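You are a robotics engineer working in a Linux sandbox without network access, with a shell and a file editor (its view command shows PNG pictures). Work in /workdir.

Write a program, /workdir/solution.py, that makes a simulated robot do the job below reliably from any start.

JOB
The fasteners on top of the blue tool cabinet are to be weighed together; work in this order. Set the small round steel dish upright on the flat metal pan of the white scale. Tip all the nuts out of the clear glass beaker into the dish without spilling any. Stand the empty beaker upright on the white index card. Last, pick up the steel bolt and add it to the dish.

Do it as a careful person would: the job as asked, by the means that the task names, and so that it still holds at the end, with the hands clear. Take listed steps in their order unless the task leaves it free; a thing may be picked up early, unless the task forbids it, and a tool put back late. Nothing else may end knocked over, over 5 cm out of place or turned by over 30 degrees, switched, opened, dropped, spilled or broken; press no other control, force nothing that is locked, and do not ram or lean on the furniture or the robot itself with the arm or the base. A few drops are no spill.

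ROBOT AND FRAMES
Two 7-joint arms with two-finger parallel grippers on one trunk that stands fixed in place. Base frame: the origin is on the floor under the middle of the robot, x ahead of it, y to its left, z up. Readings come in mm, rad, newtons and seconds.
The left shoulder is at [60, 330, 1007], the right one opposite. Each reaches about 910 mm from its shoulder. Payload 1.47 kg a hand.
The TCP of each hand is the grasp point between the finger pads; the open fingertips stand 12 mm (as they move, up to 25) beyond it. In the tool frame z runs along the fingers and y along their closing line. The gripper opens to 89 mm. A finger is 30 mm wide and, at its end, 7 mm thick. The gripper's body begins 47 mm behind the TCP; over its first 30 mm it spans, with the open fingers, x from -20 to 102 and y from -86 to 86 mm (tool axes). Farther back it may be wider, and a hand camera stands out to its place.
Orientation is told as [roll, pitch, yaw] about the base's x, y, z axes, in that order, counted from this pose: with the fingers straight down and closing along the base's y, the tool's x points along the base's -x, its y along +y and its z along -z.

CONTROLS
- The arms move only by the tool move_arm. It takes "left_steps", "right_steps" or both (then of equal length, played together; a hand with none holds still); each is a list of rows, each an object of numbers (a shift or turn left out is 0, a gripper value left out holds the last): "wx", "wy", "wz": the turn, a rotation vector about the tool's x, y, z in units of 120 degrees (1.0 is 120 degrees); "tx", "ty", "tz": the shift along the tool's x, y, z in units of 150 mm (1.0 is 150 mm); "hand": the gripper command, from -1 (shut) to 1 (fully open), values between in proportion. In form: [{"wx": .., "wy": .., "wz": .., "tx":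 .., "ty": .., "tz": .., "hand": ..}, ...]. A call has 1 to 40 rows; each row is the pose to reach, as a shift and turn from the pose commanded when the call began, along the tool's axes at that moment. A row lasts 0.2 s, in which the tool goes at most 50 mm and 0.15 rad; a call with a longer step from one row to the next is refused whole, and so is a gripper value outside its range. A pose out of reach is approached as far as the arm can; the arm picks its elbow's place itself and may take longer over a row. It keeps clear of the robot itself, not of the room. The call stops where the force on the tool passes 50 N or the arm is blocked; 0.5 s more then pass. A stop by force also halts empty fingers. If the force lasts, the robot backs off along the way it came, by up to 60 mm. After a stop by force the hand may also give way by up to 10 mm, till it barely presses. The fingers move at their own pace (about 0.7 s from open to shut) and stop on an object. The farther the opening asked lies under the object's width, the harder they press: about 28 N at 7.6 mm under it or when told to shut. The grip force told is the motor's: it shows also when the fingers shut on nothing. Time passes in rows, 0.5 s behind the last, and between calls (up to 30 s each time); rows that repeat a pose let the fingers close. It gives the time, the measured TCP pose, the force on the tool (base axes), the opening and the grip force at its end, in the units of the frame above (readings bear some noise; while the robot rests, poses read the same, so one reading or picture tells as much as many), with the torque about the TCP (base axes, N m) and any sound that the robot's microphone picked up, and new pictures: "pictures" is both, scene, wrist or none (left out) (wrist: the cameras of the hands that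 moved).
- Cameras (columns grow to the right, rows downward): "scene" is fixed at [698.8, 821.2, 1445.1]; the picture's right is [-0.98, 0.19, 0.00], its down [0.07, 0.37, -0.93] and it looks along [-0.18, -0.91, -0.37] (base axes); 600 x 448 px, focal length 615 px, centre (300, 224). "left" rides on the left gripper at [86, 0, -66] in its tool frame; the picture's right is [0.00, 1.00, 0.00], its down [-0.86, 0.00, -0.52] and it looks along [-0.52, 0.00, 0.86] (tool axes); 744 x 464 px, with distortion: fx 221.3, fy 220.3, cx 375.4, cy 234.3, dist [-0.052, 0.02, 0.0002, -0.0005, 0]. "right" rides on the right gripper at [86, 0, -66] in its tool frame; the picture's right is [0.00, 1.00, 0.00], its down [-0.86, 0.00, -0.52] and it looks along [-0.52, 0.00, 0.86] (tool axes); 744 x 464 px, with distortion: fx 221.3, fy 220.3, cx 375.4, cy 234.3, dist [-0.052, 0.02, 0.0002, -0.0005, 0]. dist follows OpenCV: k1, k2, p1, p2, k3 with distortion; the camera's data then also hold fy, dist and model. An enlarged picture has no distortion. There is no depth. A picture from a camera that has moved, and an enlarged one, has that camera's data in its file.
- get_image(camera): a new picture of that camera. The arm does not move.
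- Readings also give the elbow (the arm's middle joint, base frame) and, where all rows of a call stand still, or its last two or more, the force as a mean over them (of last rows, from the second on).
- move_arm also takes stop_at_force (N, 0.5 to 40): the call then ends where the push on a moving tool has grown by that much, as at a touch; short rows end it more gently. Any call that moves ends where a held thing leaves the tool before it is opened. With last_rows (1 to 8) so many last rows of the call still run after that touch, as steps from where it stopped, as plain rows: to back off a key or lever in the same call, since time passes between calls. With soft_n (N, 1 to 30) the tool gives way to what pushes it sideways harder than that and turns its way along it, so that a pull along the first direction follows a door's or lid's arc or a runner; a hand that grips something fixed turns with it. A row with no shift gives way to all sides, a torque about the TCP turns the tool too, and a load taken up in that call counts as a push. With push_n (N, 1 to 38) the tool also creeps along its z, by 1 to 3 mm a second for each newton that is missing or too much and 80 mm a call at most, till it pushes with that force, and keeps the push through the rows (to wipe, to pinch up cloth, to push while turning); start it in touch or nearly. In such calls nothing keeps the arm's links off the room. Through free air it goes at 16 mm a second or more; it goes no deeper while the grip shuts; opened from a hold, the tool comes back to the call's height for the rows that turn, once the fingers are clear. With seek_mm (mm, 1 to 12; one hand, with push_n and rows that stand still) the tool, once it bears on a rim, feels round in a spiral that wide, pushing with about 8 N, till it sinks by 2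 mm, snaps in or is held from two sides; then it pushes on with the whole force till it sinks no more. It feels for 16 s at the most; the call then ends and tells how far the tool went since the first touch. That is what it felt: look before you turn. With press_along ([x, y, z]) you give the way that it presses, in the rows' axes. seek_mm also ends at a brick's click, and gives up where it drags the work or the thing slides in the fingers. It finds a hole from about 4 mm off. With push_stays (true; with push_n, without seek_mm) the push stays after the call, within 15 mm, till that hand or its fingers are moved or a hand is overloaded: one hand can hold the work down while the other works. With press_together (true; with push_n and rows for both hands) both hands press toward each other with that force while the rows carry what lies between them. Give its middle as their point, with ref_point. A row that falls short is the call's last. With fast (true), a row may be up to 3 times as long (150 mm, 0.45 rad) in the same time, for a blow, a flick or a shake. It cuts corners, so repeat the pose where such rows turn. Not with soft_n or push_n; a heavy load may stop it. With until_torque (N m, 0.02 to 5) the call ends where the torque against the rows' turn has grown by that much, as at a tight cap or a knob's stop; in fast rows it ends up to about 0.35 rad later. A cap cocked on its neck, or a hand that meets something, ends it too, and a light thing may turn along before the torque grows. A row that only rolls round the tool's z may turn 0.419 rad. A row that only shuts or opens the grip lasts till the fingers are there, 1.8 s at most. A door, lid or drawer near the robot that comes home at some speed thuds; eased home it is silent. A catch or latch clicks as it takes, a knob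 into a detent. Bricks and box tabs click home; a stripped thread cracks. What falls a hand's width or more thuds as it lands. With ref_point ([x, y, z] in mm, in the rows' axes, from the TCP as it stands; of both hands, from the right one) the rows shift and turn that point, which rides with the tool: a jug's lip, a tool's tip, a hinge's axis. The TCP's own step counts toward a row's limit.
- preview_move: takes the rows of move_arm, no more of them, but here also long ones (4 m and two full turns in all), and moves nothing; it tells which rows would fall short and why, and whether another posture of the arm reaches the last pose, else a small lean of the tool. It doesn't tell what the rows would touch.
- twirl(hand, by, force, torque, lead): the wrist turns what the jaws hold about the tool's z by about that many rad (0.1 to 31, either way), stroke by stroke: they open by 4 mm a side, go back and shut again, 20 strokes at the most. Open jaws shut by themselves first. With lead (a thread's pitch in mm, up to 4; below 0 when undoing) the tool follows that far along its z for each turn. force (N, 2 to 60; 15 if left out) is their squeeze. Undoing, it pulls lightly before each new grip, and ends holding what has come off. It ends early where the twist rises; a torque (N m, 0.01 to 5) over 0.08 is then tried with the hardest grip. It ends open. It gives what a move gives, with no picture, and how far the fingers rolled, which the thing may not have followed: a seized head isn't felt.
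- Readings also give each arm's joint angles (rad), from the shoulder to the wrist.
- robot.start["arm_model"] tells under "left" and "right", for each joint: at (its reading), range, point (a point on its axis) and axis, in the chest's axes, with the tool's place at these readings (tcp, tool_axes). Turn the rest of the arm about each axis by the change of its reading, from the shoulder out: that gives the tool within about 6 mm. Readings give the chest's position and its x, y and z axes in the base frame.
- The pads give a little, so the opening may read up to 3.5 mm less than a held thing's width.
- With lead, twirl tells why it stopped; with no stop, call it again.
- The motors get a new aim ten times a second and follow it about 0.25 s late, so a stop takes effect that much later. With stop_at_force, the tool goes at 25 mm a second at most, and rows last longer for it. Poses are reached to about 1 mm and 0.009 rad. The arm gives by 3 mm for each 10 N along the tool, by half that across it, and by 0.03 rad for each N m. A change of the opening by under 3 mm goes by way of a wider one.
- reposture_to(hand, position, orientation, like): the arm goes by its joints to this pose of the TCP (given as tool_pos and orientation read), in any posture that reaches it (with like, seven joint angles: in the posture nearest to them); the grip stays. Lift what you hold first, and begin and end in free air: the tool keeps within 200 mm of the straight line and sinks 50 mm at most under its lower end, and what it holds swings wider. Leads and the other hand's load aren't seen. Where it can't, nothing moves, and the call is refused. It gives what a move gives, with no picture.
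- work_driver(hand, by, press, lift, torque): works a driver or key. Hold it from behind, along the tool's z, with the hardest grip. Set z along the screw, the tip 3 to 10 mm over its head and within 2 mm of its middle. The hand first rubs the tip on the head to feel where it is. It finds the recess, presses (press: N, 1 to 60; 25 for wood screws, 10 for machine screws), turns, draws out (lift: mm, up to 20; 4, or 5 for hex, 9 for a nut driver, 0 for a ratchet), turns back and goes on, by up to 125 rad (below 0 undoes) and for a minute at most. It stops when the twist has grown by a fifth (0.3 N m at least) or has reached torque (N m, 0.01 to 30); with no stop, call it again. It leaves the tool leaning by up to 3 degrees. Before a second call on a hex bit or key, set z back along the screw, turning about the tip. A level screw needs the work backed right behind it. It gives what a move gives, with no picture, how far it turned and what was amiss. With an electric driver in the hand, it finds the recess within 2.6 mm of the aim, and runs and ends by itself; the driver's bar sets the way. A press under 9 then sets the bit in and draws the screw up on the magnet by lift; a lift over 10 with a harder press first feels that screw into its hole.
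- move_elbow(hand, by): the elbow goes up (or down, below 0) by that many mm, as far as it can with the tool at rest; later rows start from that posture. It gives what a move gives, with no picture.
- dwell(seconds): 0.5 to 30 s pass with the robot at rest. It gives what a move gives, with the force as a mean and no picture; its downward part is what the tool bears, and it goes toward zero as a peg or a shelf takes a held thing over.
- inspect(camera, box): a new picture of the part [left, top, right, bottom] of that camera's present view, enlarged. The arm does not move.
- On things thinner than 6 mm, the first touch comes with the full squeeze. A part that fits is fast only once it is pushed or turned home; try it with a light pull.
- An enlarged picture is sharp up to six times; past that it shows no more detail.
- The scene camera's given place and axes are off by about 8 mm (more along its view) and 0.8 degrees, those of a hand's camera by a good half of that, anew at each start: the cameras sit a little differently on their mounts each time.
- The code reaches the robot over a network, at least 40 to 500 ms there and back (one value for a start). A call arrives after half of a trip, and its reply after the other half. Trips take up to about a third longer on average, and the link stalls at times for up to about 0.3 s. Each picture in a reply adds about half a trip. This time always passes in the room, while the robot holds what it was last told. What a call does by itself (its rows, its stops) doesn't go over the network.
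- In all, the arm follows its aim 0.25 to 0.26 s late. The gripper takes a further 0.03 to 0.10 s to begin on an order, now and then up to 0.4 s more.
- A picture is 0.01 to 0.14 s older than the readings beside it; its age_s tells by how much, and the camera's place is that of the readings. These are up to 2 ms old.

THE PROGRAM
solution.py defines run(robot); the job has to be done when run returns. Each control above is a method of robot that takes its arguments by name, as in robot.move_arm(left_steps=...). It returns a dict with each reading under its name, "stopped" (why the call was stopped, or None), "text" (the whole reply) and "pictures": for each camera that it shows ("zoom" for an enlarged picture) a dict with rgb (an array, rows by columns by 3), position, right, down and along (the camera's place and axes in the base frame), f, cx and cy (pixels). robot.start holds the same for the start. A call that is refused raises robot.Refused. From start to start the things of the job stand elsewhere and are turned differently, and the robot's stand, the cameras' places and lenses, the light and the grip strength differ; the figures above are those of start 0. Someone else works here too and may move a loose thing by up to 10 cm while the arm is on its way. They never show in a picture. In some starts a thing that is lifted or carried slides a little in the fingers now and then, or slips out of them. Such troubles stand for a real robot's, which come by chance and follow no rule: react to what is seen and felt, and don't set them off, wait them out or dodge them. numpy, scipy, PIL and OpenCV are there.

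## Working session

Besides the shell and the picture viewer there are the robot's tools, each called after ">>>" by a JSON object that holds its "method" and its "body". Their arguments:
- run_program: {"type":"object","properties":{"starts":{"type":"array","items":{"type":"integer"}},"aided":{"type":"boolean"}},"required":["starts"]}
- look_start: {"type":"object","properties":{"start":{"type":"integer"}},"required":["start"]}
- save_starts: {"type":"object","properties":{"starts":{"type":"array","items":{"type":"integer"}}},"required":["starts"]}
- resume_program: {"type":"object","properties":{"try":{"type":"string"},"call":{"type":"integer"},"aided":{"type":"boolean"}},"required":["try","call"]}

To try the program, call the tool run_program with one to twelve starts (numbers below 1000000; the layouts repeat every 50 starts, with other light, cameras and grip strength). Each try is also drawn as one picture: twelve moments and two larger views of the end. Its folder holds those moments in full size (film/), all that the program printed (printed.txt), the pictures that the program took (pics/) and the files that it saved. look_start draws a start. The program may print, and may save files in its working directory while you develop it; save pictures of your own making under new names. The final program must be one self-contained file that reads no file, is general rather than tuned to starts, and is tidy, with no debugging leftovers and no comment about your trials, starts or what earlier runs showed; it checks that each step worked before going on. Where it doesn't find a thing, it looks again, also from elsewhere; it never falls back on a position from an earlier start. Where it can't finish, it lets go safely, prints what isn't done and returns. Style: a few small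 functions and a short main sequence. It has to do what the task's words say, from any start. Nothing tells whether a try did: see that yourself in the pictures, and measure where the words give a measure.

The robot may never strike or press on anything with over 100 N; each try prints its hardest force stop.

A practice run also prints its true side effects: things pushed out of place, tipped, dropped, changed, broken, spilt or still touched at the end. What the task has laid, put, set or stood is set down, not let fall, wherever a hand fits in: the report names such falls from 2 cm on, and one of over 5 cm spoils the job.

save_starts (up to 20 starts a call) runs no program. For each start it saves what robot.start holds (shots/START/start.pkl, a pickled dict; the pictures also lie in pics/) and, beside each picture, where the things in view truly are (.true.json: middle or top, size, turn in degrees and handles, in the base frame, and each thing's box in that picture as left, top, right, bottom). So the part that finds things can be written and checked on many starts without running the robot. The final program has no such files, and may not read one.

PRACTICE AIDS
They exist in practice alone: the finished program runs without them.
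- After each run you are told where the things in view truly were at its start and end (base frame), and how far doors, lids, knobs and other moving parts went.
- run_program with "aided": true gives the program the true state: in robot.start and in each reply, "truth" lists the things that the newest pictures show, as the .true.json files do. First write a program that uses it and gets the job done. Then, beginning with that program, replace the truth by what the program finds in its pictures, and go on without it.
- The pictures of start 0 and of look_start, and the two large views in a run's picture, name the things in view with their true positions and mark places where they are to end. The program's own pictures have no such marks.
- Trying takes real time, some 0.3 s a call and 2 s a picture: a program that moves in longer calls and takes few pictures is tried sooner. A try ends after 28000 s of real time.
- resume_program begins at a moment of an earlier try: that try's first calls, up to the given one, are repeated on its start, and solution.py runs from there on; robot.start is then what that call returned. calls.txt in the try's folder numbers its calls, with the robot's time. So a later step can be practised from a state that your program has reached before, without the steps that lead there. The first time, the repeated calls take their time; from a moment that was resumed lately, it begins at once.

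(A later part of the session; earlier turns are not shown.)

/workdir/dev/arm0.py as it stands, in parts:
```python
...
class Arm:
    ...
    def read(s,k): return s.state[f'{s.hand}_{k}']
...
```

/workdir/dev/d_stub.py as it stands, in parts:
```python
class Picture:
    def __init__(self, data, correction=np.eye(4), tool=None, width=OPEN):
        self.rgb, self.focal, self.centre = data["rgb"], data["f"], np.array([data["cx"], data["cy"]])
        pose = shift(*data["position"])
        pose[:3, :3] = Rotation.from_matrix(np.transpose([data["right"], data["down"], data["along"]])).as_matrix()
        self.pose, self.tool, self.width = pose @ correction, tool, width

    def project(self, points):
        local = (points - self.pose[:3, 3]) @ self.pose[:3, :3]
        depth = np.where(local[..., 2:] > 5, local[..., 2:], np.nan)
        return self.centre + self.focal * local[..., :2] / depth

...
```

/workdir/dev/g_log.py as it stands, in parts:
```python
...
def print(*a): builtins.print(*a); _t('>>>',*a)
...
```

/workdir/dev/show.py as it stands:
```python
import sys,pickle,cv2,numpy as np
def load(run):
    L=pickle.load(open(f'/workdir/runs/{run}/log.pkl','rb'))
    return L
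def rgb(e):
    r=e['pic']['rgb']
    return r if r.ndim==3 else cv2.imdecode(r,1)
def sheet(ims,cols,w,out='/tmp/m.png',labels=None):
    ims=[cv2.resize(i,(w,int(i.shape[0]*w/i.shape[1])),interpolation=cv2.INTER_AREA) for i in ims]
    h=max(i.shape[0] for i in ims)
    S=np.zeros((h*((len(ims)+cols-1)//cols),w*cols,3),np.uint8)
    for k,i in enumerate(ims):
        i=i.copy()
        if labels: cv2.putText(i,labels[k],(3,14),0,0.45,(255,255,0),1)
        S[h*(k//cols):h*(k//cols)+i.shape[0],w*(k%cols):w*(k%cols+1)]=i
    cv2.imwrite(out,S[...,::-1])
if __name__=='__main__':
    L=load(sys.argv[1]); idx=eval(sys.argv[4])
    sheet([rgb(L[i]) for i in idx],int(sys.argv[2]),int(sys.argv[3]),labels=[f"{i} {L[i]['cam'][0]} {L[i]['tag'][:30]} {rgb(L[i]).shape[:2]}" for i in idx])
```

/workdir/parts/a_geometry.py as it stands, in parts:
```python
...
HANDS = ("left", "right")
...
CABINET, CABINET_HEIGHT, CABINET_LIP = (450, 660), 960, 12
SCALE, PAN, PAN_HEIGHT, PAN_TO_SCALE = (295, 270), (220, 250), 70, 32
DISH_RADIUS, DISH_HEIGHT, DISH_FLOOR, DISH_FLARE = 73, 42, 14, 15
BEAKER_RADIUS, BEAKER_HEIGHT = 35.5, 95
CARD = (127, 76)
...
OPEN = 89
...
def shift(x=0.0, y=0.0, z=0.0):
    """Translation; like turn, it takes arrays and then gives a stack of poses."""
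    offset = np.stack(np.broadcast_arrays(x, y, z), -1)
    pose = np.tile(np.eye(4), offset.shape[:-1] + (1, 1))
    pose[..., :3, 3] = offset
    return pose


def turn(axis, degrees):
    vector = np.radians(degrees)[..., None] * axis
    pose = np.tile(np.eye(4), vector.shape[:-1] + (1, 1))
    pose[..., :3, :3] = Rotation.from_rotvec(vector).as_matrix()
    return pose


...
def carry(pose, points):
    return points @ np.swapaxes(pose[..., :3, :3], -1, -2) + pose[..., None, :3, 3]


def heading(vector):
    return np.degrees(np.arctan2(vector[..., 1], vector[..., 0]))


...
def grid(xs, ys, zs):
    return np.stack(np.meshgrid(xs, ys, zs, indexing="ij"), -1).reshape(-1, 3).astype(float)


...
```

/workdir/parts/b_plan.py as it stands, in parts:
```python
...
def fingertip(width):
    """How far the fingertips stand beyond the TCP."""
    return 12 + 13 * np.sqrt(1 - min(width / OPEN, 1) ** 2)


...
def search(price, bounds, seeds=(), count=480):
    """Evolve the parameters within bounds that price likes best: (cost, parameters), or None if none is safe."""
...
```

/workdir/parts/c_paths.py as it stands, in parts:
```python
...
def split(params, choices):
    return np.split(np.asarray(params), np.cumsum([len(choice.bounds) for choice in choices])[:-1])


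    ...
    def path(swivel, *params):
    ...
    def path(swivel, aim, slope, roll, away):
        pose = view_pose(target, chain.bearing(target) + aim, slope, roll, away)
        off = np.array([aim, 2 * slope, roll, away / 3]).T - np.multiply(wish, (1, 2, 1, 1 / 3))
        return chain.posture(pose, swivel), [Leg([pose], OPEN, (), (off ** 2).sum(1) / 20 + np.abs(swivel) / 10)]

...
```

```bash
cd /workdir && cat > dev/lab.py <<'EOF'
import sys,pickle,glob,os,time,re
sys.path.insert(0,'/workdir/dev')
for f in os.environ.get('PARTS','a_geometry b_plan').split(): exec(open(f'/workdir/parts/{f}.py').read())
np.set_printoptions(precision=1,suppress=True,linewidth=200)
from show import load,rgb,sheet
RUNS=sorted(os.path.basename(os.path.dirname(p)) for p in glob.glob('/workdir/runs/*/log.pkl') if not re.search('/00[34]_',p))
def data(e): return dict(e['pic'],rgb=rgb(e))
def true_pose(e,name):
    t=e['truth'].get(name)
    if t is None: return None
    c=t.get('centre') or t['top']
    z={'card':960,'pan':1030}.get(name) or t['foot_top_z'][0]
    return shift(c[0],c[1],z)@turn(Z,{'dish':0,'beaker':0,'pan':t['yaw']+90}.get(name,t['yaw']))
EOF
cat > /tmp/t1.py <<'EOF'
exec(open('/workdir/dev/lab.py').read())
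exec(open('/workdir/dev/d_stub.py').read().split('NAMES=')[0])
L=load('005_start0')
def hulls(w):
    tip=fingertip(w); out=[]
    for s in(-1,1):
        pad=grid((-16,16),s*(w/2+np.array([0,13])),(tip,tip-38))
        knuckle=grid((-17,17),s*(w/2+np.array([0,26])),(tip-34,tip-56))
        root=grid((-17,17),s*np.array([15,62]),[-72])
        out+=[pad,np.vstack([knuckle,root])]
    out.append(grid((-24,26),(-52,52),[-47,-60]))
    return out
ims=[]
for i in (3,10,13,19,22,30):
    e=L[i]; p=Picture(data(e)); im=cv2.convertScaleAbs(np.sqrt(p.rgb/255.)*255)
    for h in hulls(e['w']):
        uv=p.project(carry(e['tool'],h)); uv=uv[np.isfinite(uv).all(1)]
        cv2.polylines(im,[cv2.convexHull(uv.round().astype(np.int32))],True,(255,255,0),1)
    ims.append(im)
sheet(ims,2,744)
EOF
python3 /tmp/t1.py
```

```text
(no output)
```

View /tmp/m.png

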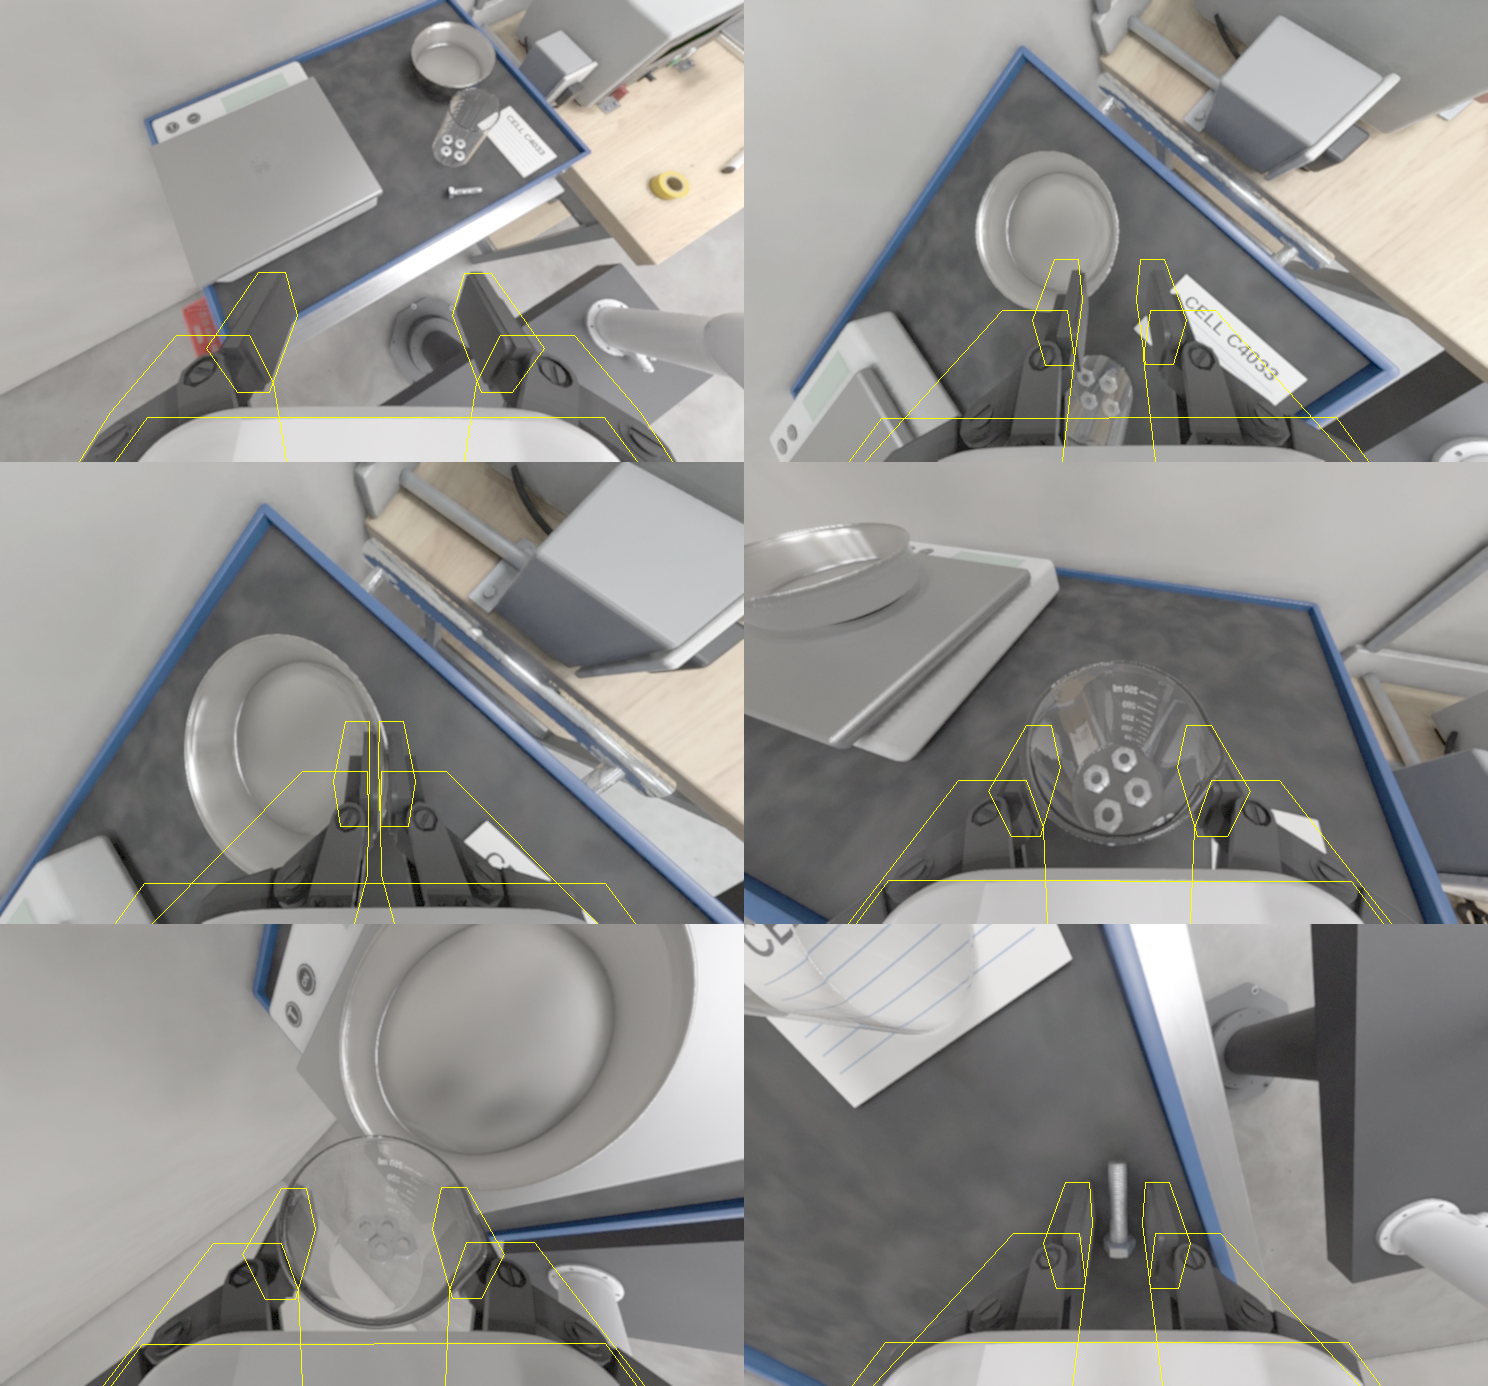

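```bash
cd /workdir && cat > /tmp/t2.py <<'EOF'
exec(open('/workdir/dev/lab.py').read())
exec(open('/workdir/dev/d_stub.py').read().split('NAMES=')[0])
def ortho(p,frame,xs,ys,z):
    P=carry(frame,grid(xs,ys,[z])).reshape(len(xs),len(ys),3)
    uv=np.nan_to_num(p.project(P),nan=-10).astype(np.float32)
    return cv2.remap(p.rgb,uv[...,0],uv[...,1],cv2.INTER_LINEAR)
L=load('005_start0'); ims=[]
for i,z in ((5,70),(7,70),(15,70),(5,55),(7,55),(15,55),(5,0),(7,0),(4,0)):
    e=L[i]; p=Picture(data(e)); im=ortho(p,true_pose(e,'pan')@shift(z=-70),np.arange(-160,240),np.arange(-200,200),z)
    im=cv2.convertScaleAbs(np.sqrt(im/255.)*255)
    if z==70: cv2.rectangle(im,(75,50),(325,270),(255,255,0),1)
    else: cv2.rectangle(im,(65,160+32-147),(335,160+32+147),(255,255,0),1)
    ims.append(im)
sheet(ims,3,400)
EOF
python3 /tmp/t2.py
```

```text
(no output)
```

View /tmp/m.png

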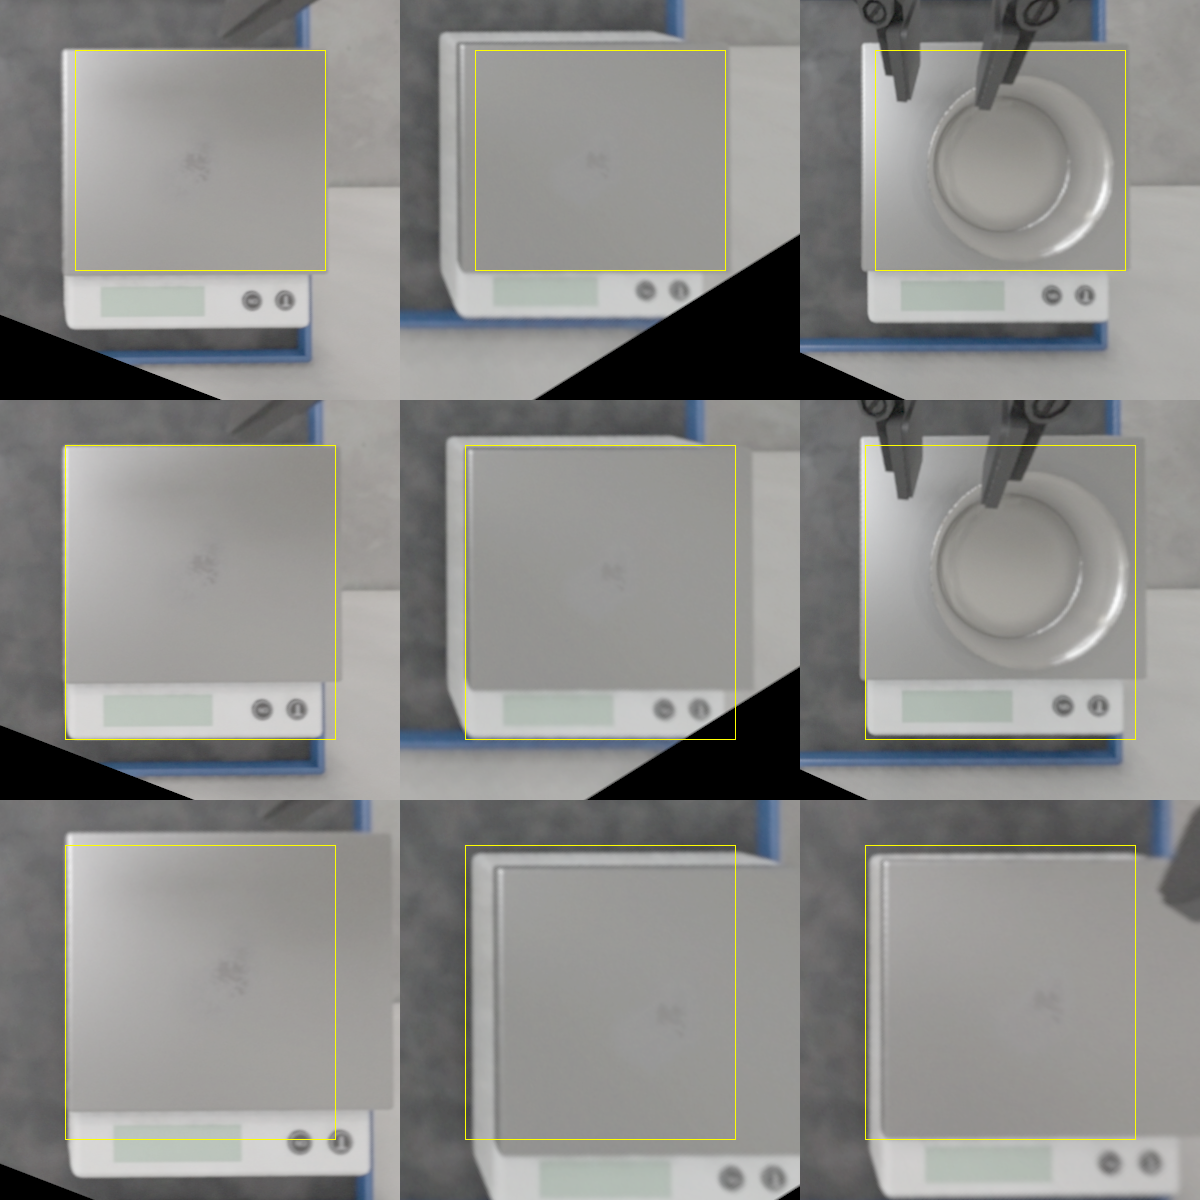

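```bash
cd /workdir && cat > dev/v1.py <<'EOF'
def sample(image, pixels):
    """The image's values at pixels; zero outside it."""
    flat = np.nan_to_num(pixels, nan=-9).astype(np.float32).reshape(-1, pixels.shape[-2], 2)
    return cv2.remap(image, flat, None, cv2.INTER_LINEAR).reshape(pixels.shape[:-1] + image.shape[2:])

def gripper_hulls(width):
    tip, hulls = fingertip(width), [grid((-24, 32), (-52, 52), (-47, -60))]
    for side in (-1, 1):
        hulls.append(grid((-16, 16), side * (width / 2 + np.array([-1, 10])), (tip, tip - 42)))
        hulls.append(np.vstack([grid((-17, 17), side * (width / 2 + np.array([0, 25])), (tip - 37, tip - 56)),
                                grid((-17, 17), side * np.array([15, 60]), [-72])]))
    return hulls

class Picture:
    def __init__(self, data, correction=np.eye(4), tool=None, width=OPEN):
        self.rgb, self.focal, self.centre = data["rgb"], data["f"], np.array([data["cx"], data["cy"]])
        pose = shift(*data["position"])
        pose[:3, :3] = Rotation.from_matrix(np.transpose([data["right"], data["down"], data["along"]])).as_matrix()
        self.pose = pose @ correction
        self.free = self.without(np.ones(self.rgb.shape[:2], np.float32), [carry(tool, h) for h in gripper_hulls(width)] if tool is not None else [])
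        self.light = np.log(cv2.GaussianBlur(self.rgb.mean(2, dtype=np.float32), (0, 0), 0.7) + 12)
        dx, dy = (cv2.Sobel(self.light, -1, *order, scale=1 / 8) for order in ((1, 0), (0, 1)))
        self.tensor = cv2.GaussianBlur(np.dstack([dx * dx - dy * dy, 2 * dx * dy, dx * dx + dy * dy]), (0, 0), 1.0)

    def without(self, free, hulls):
        free = free.copy()
        for hull in hulls:
            pixels = self.project(hull)
            pixels = pixels[np.isfinite(pixels).all(1)]
            if len(pixels):
                outline = cv2.convexHull(np.clip(pixels, -9999, 9999).astype(np.int32))
                cv2.fillConvexPoly(free, outline, 0)
                cv2.polylines(free, [outline], True, 0, 7)
        return free

    def project(self, points, correction=None):
        pose = self.pose if correction is None else self.pose @ correction
        local = (points - pose[:3, 3]) @ pose[:3, :3]
        depth = np.where(local[..., 2:] > 5, local[..., 2:], np.nan)
        return self.centre + self.focal * local[..., :2] / depth

def ring(radius, height, count=60):
    a = np.arange(count) * 2 * np.pi / count
    return np.stack([np.stack([radius * np.cos(a + d), radius * np.sin(a + d), np.full(count, height)], -1) for d in (0, 0.01)])

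def frame(x0, x1, y0, y1, height, count=15):
    corners = np.array([(x0, y0, height), (x1, y0, height), (x1, y1, height), (x0, y1, height)], float)
    parts = np.linspace(0.08, 0.92, count)[:, None, None]
    return np.stack([(corners + (parts + d) * (np.roll(corners, -1, 0) - corners)).reshape(-1, 3) for d in (0, 0.005)])

def trace(picture, outline, pose, correction=None):
    pixels, ahead = (picture.project(carry(pose, points), correction) for points in outline)
    along = (ahead - pixels) / np.linalg.norm(ahead - pixels, axis=-1, keepdims=True)
    return pixels, along[..., ::-1] * (1, -1)

def across(values, normals):
    return np.nan_to_num(values[..., 0] * (normals[..., 0] ** 2 - normals[..., 1] ** 2) + values[..., 1] * 2 * normals[..., 0] * normals[..., 1])

def edge_points(picture, outline, pose, reach, correction=None, free=None):
    pixels, normals = trace(picture, outline, pose, correction)
    steps = np.linspace(-reach, reach, int(reach*8)+1)
    probes = pixels[:, None] + steps[:, None] * normals[:, None]
    strength = across(sample(picture.tensor, probes), normals[:, None])
    best = strength.argmax(1)
    seen = (sample(picture.free if free is None else free, probes).min(1) > 0.9) & (best > 0) & (best < len(steps) - 1) & (strength.max(1) > 0.012 ** 2)
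    return seen, probes[np.arange(len(best)), best][seen], normals[seen], np.sqrt(strength.max(1)[seen])
EOF
cat > /tmp/t3.py <<'EOF'
exec(open('/workdir/dev/lab.py').read()); exec(open('/workdir/dev/v1.py').read())
def corr(v):
    p=turn(v[3:],1.0); p[:3,3]=v[:3]; return p
def outl(d): return {'card':frame(-63.5-d[0],63.5+d[0],-38-d[0],38+d[0],2+d[1]),'pan':frame(-115-d[2],115+d[2],-132-d[3],132+d[3],70+d[4]),'lcd':frame(135+d[5],166+d[6],-96+d[7],12+d[8],55+d[9],6),'dish':ring(73.5+d[10],42+d[11])}
RES={}
for run in RUNS:
    L=load(run); out=[]
    for cam in HANDS:
        E=[e for e in L if e['cam']==cam and e['tag'].startswith('survey/views')]
        ps=[Picture(data(e),np.eye(4),e['tool'],e['w']) for e in E]
        W={n:true_pose(E[-1],n) for n in('card','pan','dish')}; W['lcd']=W['pan']=W['pan']@shift(z=-70)
        ct=[t for t in [E[-1]['truth']['card']]][0]
        v=np.zeros(6+12+1)
        def P(n,v): return W[n]@turn(Z,v[18]) if n=='card' else W[n]
        for reach in (7,4,3):
            O=outl(v[6:])
            M=[(p,n,*edge_points(p,O[n],P(n,v),reach,corr(v[:6]))) for p in ps for n in O]
            def res(v):
                O=outl(v[6:]); C=corr(v[:6])
                return np.concatenate([((p.project(carry(P(n,v),O[n][0][s]),C)-q)*nr).sum(1)*np.minimum(st/0.05,1) for p,n,s,q,nr,st in M]+[v[:3]/5,v[3:6]/0.5,v[6:18]/4,v[18:]/5])
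            r=least_squares(res,v,loss='cauchy',f_scale=0.7); v=r.x
        print(run,cam[0],v[:3],np.round(v[3:6],2).tolist(),v[6:],'med %.2f'%np.median(np.abs(r.fun)),len(r.fun))
        RES[run,cam]=v
print(np.median(list(RES.values()),0),np.std(list(RES.values()),0))
pickle.dump({k:corr(v[:6]) for k,v in RES.items()},open('/workdir/dev/corr.pkl','wb'))
EOF
OMP_NUM_THREADS=1 python3 /tmp/t3.py
```

```text
005_start0 l [-0.5  1.1 -0.5] [-0.51, -0.19, 0.15] [ 1.5  0.5  0.8  3.9 -5.  -6.5 -1.9  1.   2.7 -0.8  2.9 -1.2  4.4] med 0.26 719
005_start0 r [-3.1 -5.1  2.9] [-0.31, -0.08, 0.23] [ 1.7  0.6  1.   5.5 -5.4 -3.1  8.4  0.2  1.6 -0.   2.6 -1.6  4.3] med 0.25 662
005_start2 l [ 2.5 -1.3  2.9] [-0.06, -0.03, 0.16] [ 1.4  1.6  0.3  3.1 -3.3 -2.6 -2.3  1.1  2.6  0.7  2.6 -0.1  4. ] med 0.24 721
005_start2 r [ 0.2 -3.6 -6.8] [-0.01, 0.13, -0.03] [ 0.9  1.7 -0.1  2.6 -2.1 -2.3 11.6  1.7  3.8 -0.4  2.2  0.2  3.9] med 0.25 772
005_start7 l [-0.7  2.5 -6. ] [0.35, 0.42, -0.32] [ 1.5  0.   0.7  3.6 -3.5 -9.2  8.4  0.8  2.1  1.3  2.9 -1.6  3.8] med 0.26 707
005_start7 r [ 2.4 -0.5  1.8] [0.03, 0.29, -0.24] [ 1.   1.7  0.4  5.  -3.2 -8.2  7.2 -0.7  0.1  2.2  2.3 -0.9  3.9] med 0.25 633
006_start10 l [ 2.3 -1.3  4.5] [-0.06, -0.42, -0.27] [ 1.   1.2  0.4  3.5 -2.2 -2.5 -1.4  1.3  3.4  1.   2.   0.3  4.2] med 0.24 617
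006_start10 r [-2.9 -4.3 -9.3] [-0.21, 0.25, 0.08] [ 1.4  1.1  1.4  4.7 -5.3 -6.7  6.9  0.2  1.2  0.8  2.5 -1.1  4.2] med 0.25 674
006_start11 l [ 4.2 -4.7  7.2] [-0.26, -0.16, 0.2] [ 0.8  0.   0.1  3.1 -2.7 -2.6 -1.8  0.6  2.7  0.3  2.  -0.4  4. ] med 0.24 706
006_start11 r [1.1 2.1 1.6] [-0.41, -0.41, -0.21] [  0.9   0.3   0.    2.8  -2.4 -12.1  -2.5   0.4   1.8   1.6   2.   -0.3   4. ] med 0.25 705
006_start3 l [ 1.5  4.2 -6.9] [0.06, 0.71, -0.08] [ 1.1  1.   0.2  3.3 -2.1 -2.5 -1.2  0.8  3.2  0.7  2.2  0.2  4.4] med 0.23 636
006_start3 r [2.3 0.  5.2] [-0.76, 0.07, 0.12] [ 0.8  0.7  1.   5.7 -3.4 -3.8  7.1  0.6  2.3  1.1  1.8 -0.8  4.5] med 0.24 652
006_start4 l [-2.3 -2.1  0.8] [0.11, -0.33, -0.38] [ 1.2  1.9  0.2  3.2 -2.3 -2.5 11.5  0.8  2.8  0.   2.4 -0.   4.3] med 0.25 721
006_start4 r [  1.6  -0.5 -11.3] [0.06, -0.46, -0.42] [ 1.9  1.1  0.2  4.2 -1.  -1.6 13.4  1.2  4.9 -0.   2.7  0.5  4.2] med 0.25 727
006_start5 l [0.7 1.7 2.1] [0.09, 0.49, 0.22] [ 1.   1.2  0.2  3.6 -2.8 -2.9 -1.9  1.   2.9  0.   2.3 -0.5  3.9] med 0.25 789
006_start5 r [2.2 5.1 3.8] [0.42, 0.17, -0.04] [ 1.4  1.   0.8  5.5 -4.7 -6.3  7.3  0.8  1.9  0.1  2.4 -0.9  3.9] med 0.25 648
006_start6 l [-0.4  4.2  0.3] [-0.3, -0.4, 0.08] [ 1.2  0.5  0.4  3.4 -1.5 -3.  -1.9  0.8  2.7  2.4  2.1 -0.2  4.4] med 0.23 592
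006_start6 r [2.5 3.6 4. ] [-0.33, 0.32, 0.22] [ 1.3  0.9  1.2  6.1 -4.4 -1.6  6.9  0.8 -0.   0.2  2.2 -1.1  4.4] med 0.24 606
006_start8 l [ 5.7 -3.1 -4.8] [-0.17, -0.32, -0.33] [ 1.  -0.4  0.5  3.5 -2.4 -3.6  7.3  1.1  3.   2.1  2.1 -1.3  4.1] med 0.26 648
006_start8 r [ 6.9  1.8 -8.8] [0.24, -0.59, -0.62] [ 1.3 -0.1  1.4  6.2 -2.7 -4.1  7.4  0.7  2.4  2.3  2.2 -1.4  4. ] med 0.25 655
006_start9 l [-1.8  0.7 -6.1] [0.2, -0.49, -0.39] [ 1.3  0.7  0.6  3.4 -3.9 -2.3 11.4  0.9  2.8 -1.   2.5 -0.6  3.7] med 0.26 801
006_start9 r [ 1.6 -1.5 -2. ] [-0.17, 0.1, -0.5] [ 0.8  0.6  0.8  5.3 -4.8 -2.2 11.3  1.8  5.1 -2.7  1.9 -0.8  3.8] med 0.25 680
[ 1.5 -0.3  0.5 -0.1 -0.1 -0.1  1.2  0.8  0.4  3.6 -3.  -3.   7.2  0.8  2.7  0.5  2.2 -0.7  4.1] [2.5 3.  5.3 0.3 0.4 0.3 0.3 0.6 0.4 1.1 1.2 2.7 5.5 0.5 1.2 1.2 0.3 0.6 0.2]
```

```bash
cd /workdir && cat > parts/d_vision.py <<'EOF'

# ---------------------------------------------------------------- pictures

def sample(image, pixels):
    """The image's values at pixels; zero outside it."""
    flat = np.nan_to_num(pixels, nan=-9).astype(np.float32).reshape(-1, pixels.shape[-2], 2)
    return cv2.remap(image, flat, None, cv2.INTER_LINEAR).reshape(pixels.shape[:-1] + image.shape[2:])


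def blur(image, sigma):
    return cv2.GaussianBlur(image, (0, 0), sigma)


def gripper_hulls(width):
    """Convex pieces, in tool axes, of what a hand's camera sees of its own gripper."""
    tip, hulls = fingertip(width), [grid((-24, 32), (-52, 52), (-47, -60))]
    for side in (-1, 1):
        hulls.append(grid((-16, 16), side * (width / 2 + np.array([0, 9])), (tip - 2, tip - 42)))
        hulls.append(np.vstack([grid((-17, 17), side * (width / 2 + np.array([0, 25])), (tip - 37, tip - 56)),
                                grid((-17, 17), side * np.array([15, 60]), [-72])]))
    return hulls


class Picture:
    """An undistorted picture with its edges. correction is the camera's error on its mount, found later."""

    def __init__(self, data, correction, hidden=()):
        self.rgb, self.focal, self.centre = data["rgb"], data["f"], np.array([data["cx"], data["cy"]])
        self.told, self.correction = camera_pose(data), correction
        self.free = self.without(np.ones(self.rgb.shape[:2], np.float32), hidden)
        gray = blur(self.rgb.mean(2, dtype=np.float32), 0.7) + 15
        dx, dy = (cv2.Sobel(gray, -1, *order, scale=1 / 8) for order in ((1, 0), (0, 1)))
        self.light, self.edges = np.log(gray), blur(np.dstack([dx * dx - dy * dy, 2 * dx * dy]), 1)
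        energy = blur(dx * dx + dy * dy, 1)
        self.direction = self.edges / (energy + (EDGE * blur(gray, 3)) ** 2 + 2 * np.median(energy))[..., None]

    def project(self, points):
        pose = self.told @ self.correction
        local = (points - pose[:3, 3]) @ pose[:3, :3]
        return self.centre + self.focal * local[..., :2] / np.where(local[..., 2:] > 5, local[..., 2:], np.nan)

    def without(self, free, hulls):
        """The mask free, less the silhouettes of the convex hulls."""
        free = free.copy()
        for pixels in map(self.project, hulls):
            pixels = np.clip(pixels[np.isfinite(pixels[:, 0])], -9999, 9999).astype(np.int32)
            if len(pixels):
                cv2.fillConvexPoly(free, cv2.convexHull(pixels), 0)
                cv2.polylines(free, [cv2.convexHull(pixels)], True, 0, 5)
        return free


def camera_pose(data):
    pose = shift(*data["position"])
    pose[:3, :3] = Rotation.from_matrix(np.transpose([data["right"], data["down"], data["along"]])).as_matrix()
    return pose

EDGE = 0.012

# ---------------------------------------------------------------- outlines
# An outline is a pair of point sets: points on a thing's edges, and the same a little farther along them.

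def ring(radius, height, count):
    angles = np.arange(count) * 360 / count
    return np.stack([turn(Z, angles + ahead)[:, :3, 0] * radius + Z * height for ahead in (0, 1)])


def frame(middle, size, count):
    corners = np.array([(-1, -1, 0), (1, -1, 0), (1, 1, 0), (-1, 1, 0)]) * (*size, 0) / 2 + middle
    parts, sides = np.linspace(0.08, 0.92, count)[:, None, None], np.roll(corners, -1, 0) - corners
    return np.stack([(corners + (parts + ahead) * sides).reshape(-1, 3) for ahead in (0, 0.005)])


OUTLINES = {
    "pan": np.hstack([frame((0, 0, -2), (230, 268), 12), frame((150, -40, -15), (31, 109), 4)]),
    "dish": np.hstack([ring(74, 42, 56), ring(49, 14, 28)]),
    "beaker": np.hstack([ring(36, 95, 48), ring(33, 3, 24)]),
    "card": frame((0, 0, 2), CARD, 12)}


def trace(picture, outline, poses):
    """The outline's pixels and their normals."""
    pixels, ahead = (picture.project(carry(poses, points)) for points in outline)
    along = (ahead - pixels) / np.linalg.norm(ahead - pixels, axis=-1, keepdims=True)
    return pixels, along[..., ::-1] * (1, -1)


def across(edges, normals):
    """How strongly the edges run across the normals; below zero where they run along them."""
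    x, y = np.moveaxis(normals, -1, 0)
    return np.nan_to_num(edges[..., 0] * (x * x - y * y) + edges[..., 1] * 2 * x * y)


def agreement(pictures, outline, poses, slack=0):
    """For each pose, how well the outline lies on the pictures' edges, up to 1."""
    total = seen = 0
    for picture in pictures:
        pixels, normals = trace(picture, outline, poses)
        direction = blur(picture.direction, slack) if slack else picture.direction
        free = sample(picture.free, pixels)
        total, seen = total + (free * across(sample(direction, pixels), normals)).mean(-1), seen + free.mean(-1)
    return total / np.maximum(seen, 0.6 * len(pictures) ** 0.7)


def edge_points(picture, outline, pose, reach):
    """Outline points, the strongest edge within reach pixels of each, and its normal."""
    pixels, normals = trace(picture, outline, pose)
    probes = pixels[:, None] + np.arange(-reach, reach + 0.1, 0.25)[:, None] * normals[:, None]
    best = across(sample(picture.edges, probes), normals[:, None]).argmax(1)
    found = probes[np.arange(len(best)), best]
    clear = across(sample(picture.direction, found[None])[0], normals) > 0.35
    good = clear & (sample(picture.free, probes).min(1) > 0.9) & (best > 0) & (best < probes.shape[1] - 1)
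    return outline[0][good], found[good], normals[good]


def nudge(values):
    """The pose of a small shift and a rotation vector in degrees."""
    return shift(*values[:3]) @ turn(values[3:], 1.0)


def adjust(pictures, poses, spreads, cameras=(), reaches=(5, 3)):
    """Fit the named poses, and the corrections of the cameras, to the edges; spreads tell how far each may be off."""
    scales = np.vstack([spreads[name] for name in poses] + [CAMERA_SPREAD] * len(cameras))

    def apply(values):
        nudges = [nudge(row) for row in values.reshape(-1, 6) * scales]
        for correction, change in zip(cameras, nudges[len(poses):]):
            correction[:] = change
        return {name: pose @ change for (name, pose), change in zip(poses.items(), nudges)}

    def misses(values):
        moved = apply(values)
        return np.concatenate([values] + [
            np.nan_to_num(((picture.project(carry(moved[name], points)) - found) * normals).sum(1))
            for picture, name, (points, found, normals) in measured])

    values = np.zeros(scales.size)
    for reach in reaches:
        measured = [(picture, name, edge_points(picture, OUTLINES[name], pose, reach))
                    for name, pose in apply(values).items() for picture in pictures]
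        values = least_squares(misses, values, loss="soft_l1", f_scale=0.5, max_nfev=15).x
    return apply(values)


CAMERA_SPREAD = (3, 3, 5, 0.4, 0.4, 0.4)
EOF
cat > /tmp/t4.py <<'EOF'
import os; os.environ['PARTS']='a_geometry b_plan d_vision'
exec(open('/workdir/dev/lab.py').read())
C=pickle.load(open('/workdir/dev/corr.pkl','rb'))
# zoomed ortho views of rings for geometry
def pic(run,e): return Picture(data(e),C[run,e['cam']],[carry(e['tool'],h) for h in gripper_hulls(e['w'])])
ims=[]
for run in ('005_start0','006_start4','006_start8'):
  L=load(run)
  for tag,name,k in (('set_dish_on_scale/pick_up/check','dish',0),('set_dish_on_scale/check','dish',1),('pour_nuts/check','dish',0),('pour_nuts/pick_up/check','beaker',0),('pour_nuts/pick_up/check','beaker',2)):
    e=[e for e in L if e['tag'].startswith(tag)][k]; p=pic(run,e)
    uv=p.project(carry(true_pose(e,name),OUTLINES[name][0]))
    lo=uv.min(0)-12; hi=uv.max(0)+12; s=380/(hi-lo).max()
    im=cv2.warpAffine(cv2.convertScaleAbs(np.sqrt(p.rgb/255.)*255),np.float32([[s,0,-lo[0]*s],[0,s,-lo[1]*s]]),(380,380),flags=cv2.INTER_CUBIC)
    for u in ((uv-lo)*s).round().astype(int): cv2.circle(im,tuple(u),1,(255,0,0),-1)
    ims.append(im)
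sheet(ims,5,380)
EOF
OMP_NUM_THREADS=1 python3 /tmp/t4.py
```

```text
(no output)
```

View /tmp/m.png

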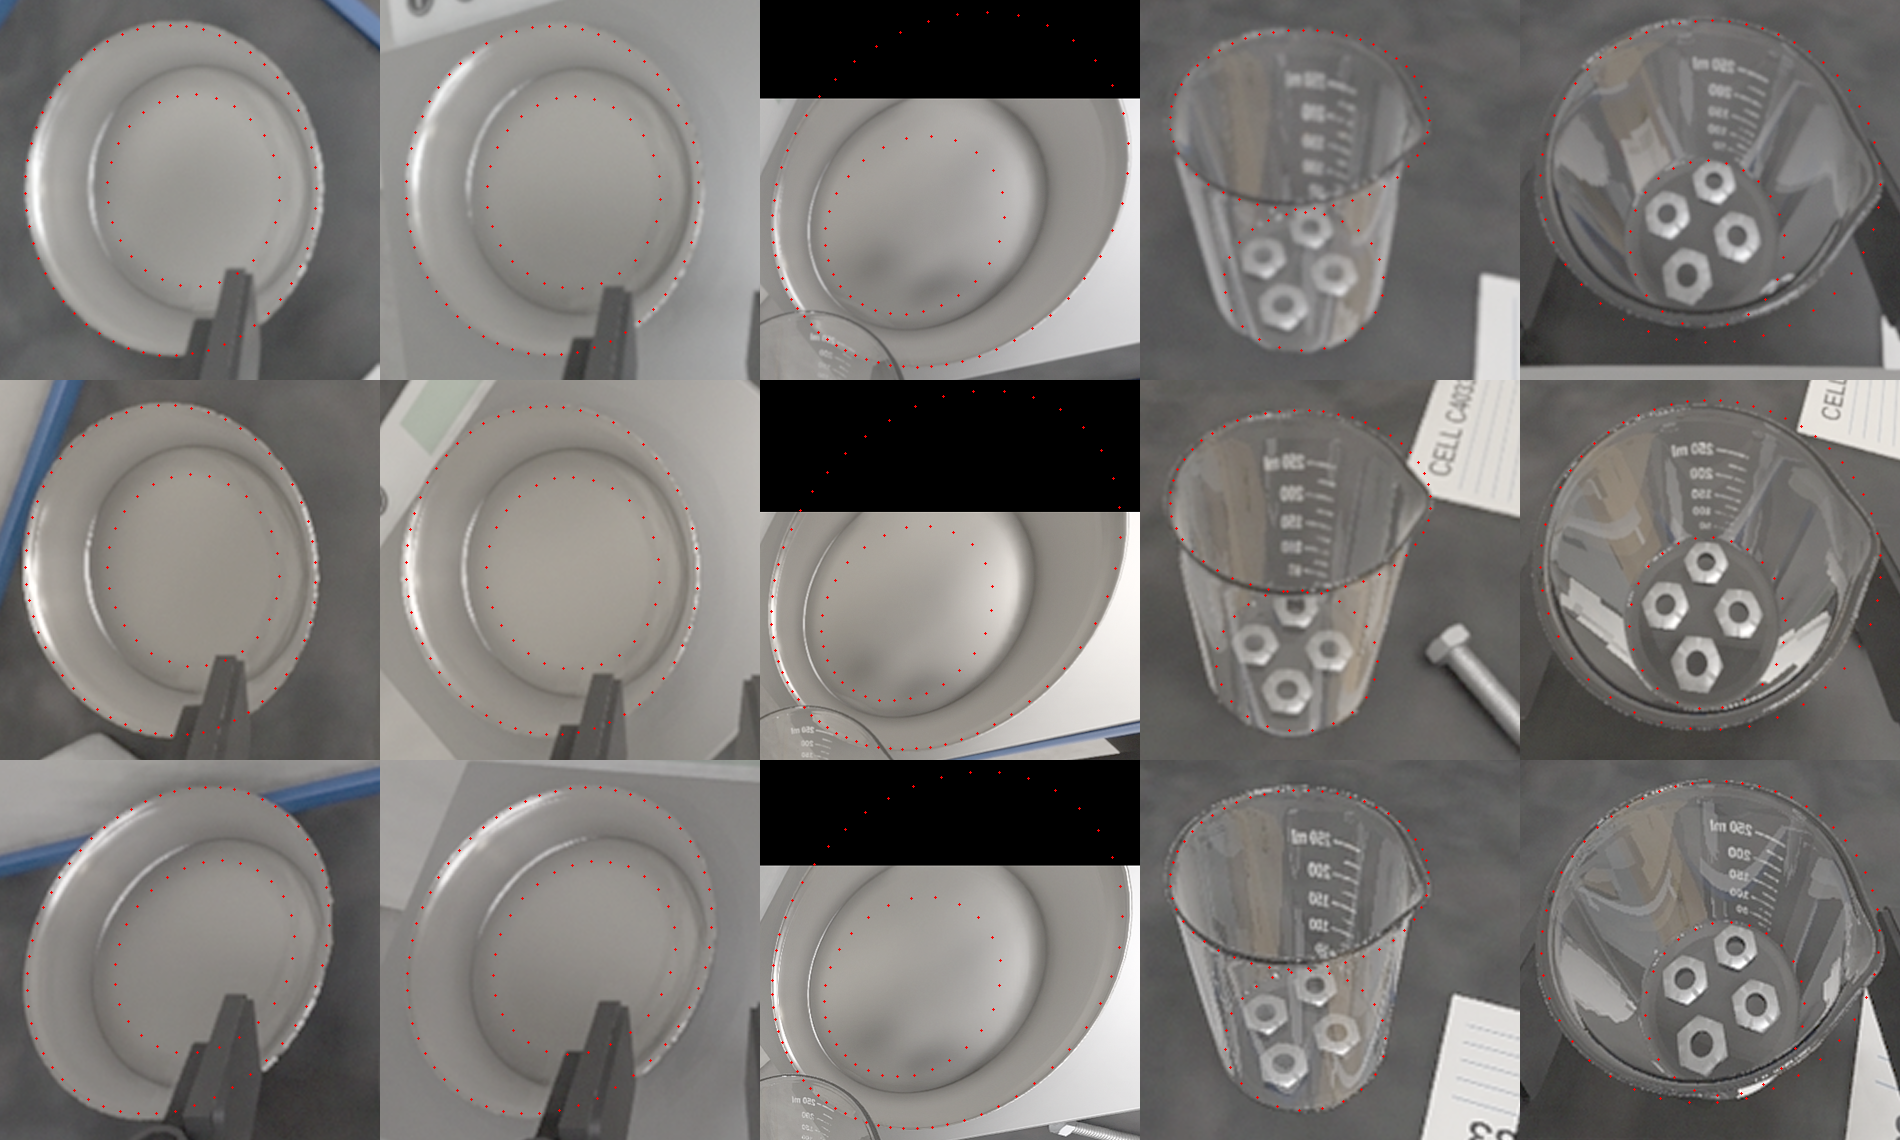

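```bash
cd /workdir && cat > /tmp/t5.py <<'EOF'
import os; os.environ['PARTS']='a_geometry b_plan d_vision'
exec(open('/workdir/dev/lab.py').read())
C=pickle.load(open('/workdir/dev/corr.pkl','rb'))
def pic(run,e): return Picture(data(e),C[run,e['cam']],[carry(e['tool'],h) for h in gripper_hulls(e['w'])])
S={}
grids={'dishfloor':(np.arange(52,70,1.),np.arange(0,20,1.)),'dishrim':(np.arange(69,79,.5),np.arange(36,48,1.)),'bkrim':(np.arange(31,39,.5),np.arange(88,100,1.)),'bkbase':(np.arange(26,38,.5),np.arange(-2,12,1.))}
for run in RUNS:
  L=load(run)
  for e in L:
    t=e['tag']; jobs=[]
    if t.startswith('survey/views'): jobs=[('dish','survey'),('beaker','survey')]
    elif t.startswith('set_dish_on_scale/pick_up/check'): jobs=[('dish','close')]
    elif t.startswith('pour_nuts/pick_up/check'): jobs=[('beaker','close')]
    elif t.startswith(('pour_nuts/check','add_bolt/check')): jobs=[('dish','pan')]
    if not jobs: continue
    p=pic(run,e)
    for name,kind in jobs:
        P=true_pose(e,name)
        if P is None: continue
        if name=='beaker': P=P@turn(Z,e['truth']['beaker']['yaw'])@shift(2)
        for g in (('dishfloor','dishrim') if name=='dish' else ('bkrim','bkbase')):
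            rs,zs=grids[g]
            A=np.array([agreement([p],ring(r,0,48),P@shift(z=zs)) for r in rs])
            S.setdefault((g,kind),[]).append(A)
for (g,kind),A in S.items():
    A=np.mean(A,0); rs,zs=grids[g]; i,j=np.unravel_index(A.argmax(),A.shape)
    w=np.maximum(A-0.9*A.max(),0); print(g,kind,rs[i],zs[j],'centroid %.1f %.1f'%((w.sum(1)*rs).sum()/w.sum(),(w.sum(0)*zs).sum()/w.sum()),'max %.2f'%A.max())
EOF
OMP_NUM_THREADS=1 python3 /tmp/t5.py
```

```text
dishfloor survey 62.0 19.0 centroid 61.6 13.9 max 0.76
dishrim survey 76.5 40.0 centroid 75.6 41.2 max 0.87
bkrim survey 34.5 94.0 centroid 34.7 94.5 max 0.50
bkbase survey 33.5 -1.0 centroid 33.1 0.5 max 0.60
dishfloor close 64.0 13.0 centroid 63.6 11.5 max 0.82
dishrim close 75.5 41.0 centroid 75.1 41.2 max 0.91
bkrim close 34.5 94.0 centroid 34.5 94.0 max 0.64
bkbase close 33.5 -2.0 centroid 33.2 -0.5 max 0.55
dishfloor pan 64.0 12.0 centroid 64.1 11.3 max 0.85
dishrim pan 74.5 42.0 centroid 74.3 42.3 max 0.82
```

```bash
cd /workdir && python3 - <<'EOF'
s=open('parts/d_vision.py').read()
s=s.replace('ring(74, 42, 56), ring(49, 14, 28)','ring(74.7, 41.5, 56), ring(63.8, 11.5, 28)').replace('ring(36, 95, 48), ring(33, 3, 24)','ring(34.5, 94, 48), ring(33.2, 0, 24)')
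s+='''

# ---------------------------------------------------------------- finding things

def inside(points, pose, size):
    return (np.abs((points - pose[:3, 3]) @ pose[:3, :2]) < np.divide(size, 2)).all(-1)


def lattice(centre, reach, step):
    """A square of level points round the place of centre."""
    steps = np.arange(-(reach // step), reach // step + 1) * step
    return grid(steps, steps, [0]).reshape(len(steps), -1, 3) + centre[:3, 3]


def hull(name, pose):
    """Points whose convex hull holds the thing."""
    if name in ("dish", "beaker"):
        radius, height = (DISH_RADIUS + 4, DISH_HEIGHT) if name == "dish" else (BEAKER_RADIUS + 3, BEAKER_HEIGHT)
        return carry(pose, np.vstack([ring(radius, 0, 16)[0], ring(radius, height, 16)[0]]))
    size, middle = {"pan": ((*SCALE, PAN_HEIGHT), (PAN_TO_SCALE, 0, -PAN_HEIGHT / 2)), "card": ((*CARD, 2), Z)}[name]
    return carry(pose, grid(*np.outer(np.add(size, (6, 6, 0)), (-0.5, 0.5))) + middle)


def top_view(pictures, points, judge_view, hulls=()):
    """The pictures' joint verdict on each point, from -1 to 1; zero where none sees it."""
    total = seen = 0
    for picture in pictures:
        pixels = picture.project(points)
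        free = sample(picture.without(picture.free, hulls), pixels)
        if free.max() > 0.99:
            verdict = judge_view(sample(picture.rgb, pixels).astype(np.float32) + 15, free > 0.99)
            total, seen = total + free * np.clip(verdict, -1, 1), seen + free
    return np.float32(total / np.maximum(seen, 1) + np.zeros(points.shape[:2]))


def best_patch(field, points, size, border, yaw_step):
    """The score and pose of the rectangle that best holds the field's high values, with low ones along its border."""
    step = points[1, 0, 0] - points[0, 0, 0]
    local, best = lattice(np.eye(4), np.hypot(*size) / 2 + 1.5 * abs(border), step), (-1, None)
    for yaw in np.arange(0, 180, yaw_step):
        beyond = (np.abs(local @ turn(Z, yaw)[:3, :2]) - np.divide(size, 2)).max(-1)
        core, wide = (np.clip(0.5 - (beyond - margin) / step, 0, 1) for margin in (0, border))
        kernel = (core / core.sum() - (wide - core) / (wide - core).sum()) / 2
        scores = cv2.filter2D(field, -1, kernel, borderType=cv2.BORDER_CONSTANT)
        peak = np.unravel_index(scores.argmax(), scores.shape)
        if scores[peak] > best[0]:
            best = scores[peak], shift(*points[peak]) @ turn(Z, yaw)
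    return best
'''
open('parts/d_vision.py','w').write(s)
EOF
cat > /tmp/t6.py <<'EOF'
import os; os.environ['PARTS']='a_geometry b_plan d_vision'
exec(open('/workdir/dev/lab.py').read())
def pic(e): return Picture(data(e),np.eye(4),[carry(e['tool'],h) for h in gripper_hulls(e['w'])])
ims=[]
for run in RUNS:
    L=load(run); ps=[pic(e) for e in L[:2]]
    pts=lattice(shift(450,0,972),900,5)
    def jv(rgb,ok):
        l=np.log(rgb); l=l-np.median((l-l.mean(-1,keepdims=True))[ok],0)
        blue=np.clip((l[...,2]-l[...,0]-0.1)/0.2,0,1)
        g=l.mean(-1); dark=np.clip((np.percentile(g[ok],70)-0.6-g)/0.3,0,1)
        return (1-blue)*dark-blue
    f=top_view(ps,pts,jv)
    t=time.time(); sc,P=best_patch(f,pts,(CABINET[0]-20,CABINET[1]-20),10,1.5)
    print(run,sc,P[:3,3],heading(P[:3,0]),time.time()-t)
    im=cv2.cvtColor(np.uint8(f*127+128),cv2.COLOR_GRAY2RGB)
    c=(carry(P,np.array([(-1,-1,0),(1,-1,0),(1,1,0),(-1,1,0)])*(225,330,0))-pts[0,0])[:,1::-1]/5
    for u in c: cv2.circle(im,tuple(u.round().astype(int)),2,(255,0,0),-1)
    ims.append(im)
sheet(ims,4,361)
EOF
OMP_NUM_THREADS=1 python3 /tmp/t6.py
```

```text
005_start0 0.52522206 [650.  15. 972.] 0.0 3.3599283695220947
005_start2 0.5856188 [665.  10. 972.] 0.0 3.357046365737915
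005_start7 0.58967686 [ 505. -495.  972.] 135.0 3.3993914127349854
006_start10 0.5327455 [610.  10. 972.] 0.0 3.4127731323242188
006_start11 0.53707075 [655. -40. 972.] 0.0 3.393296003341675
006_start3 0.54360485 [605. -35. 972.] 0.0 3.274390935897827
006_start4 0.58004874 [660.  70. 972.] 178.5 3.3056092262268066
006_start5 0.57778436 [660.  10. 972.] 0.0 3.243971586227417
006_start6 0.49875277 [650.  10. 972.] 0.0 3.4140982627868652
006_start8 0.5662093 [660.  15. 972.] 178.5 3.244593620300293
006_start9 0.515371 [655.  15. 972.] 178.5 3.3355603218078613
```

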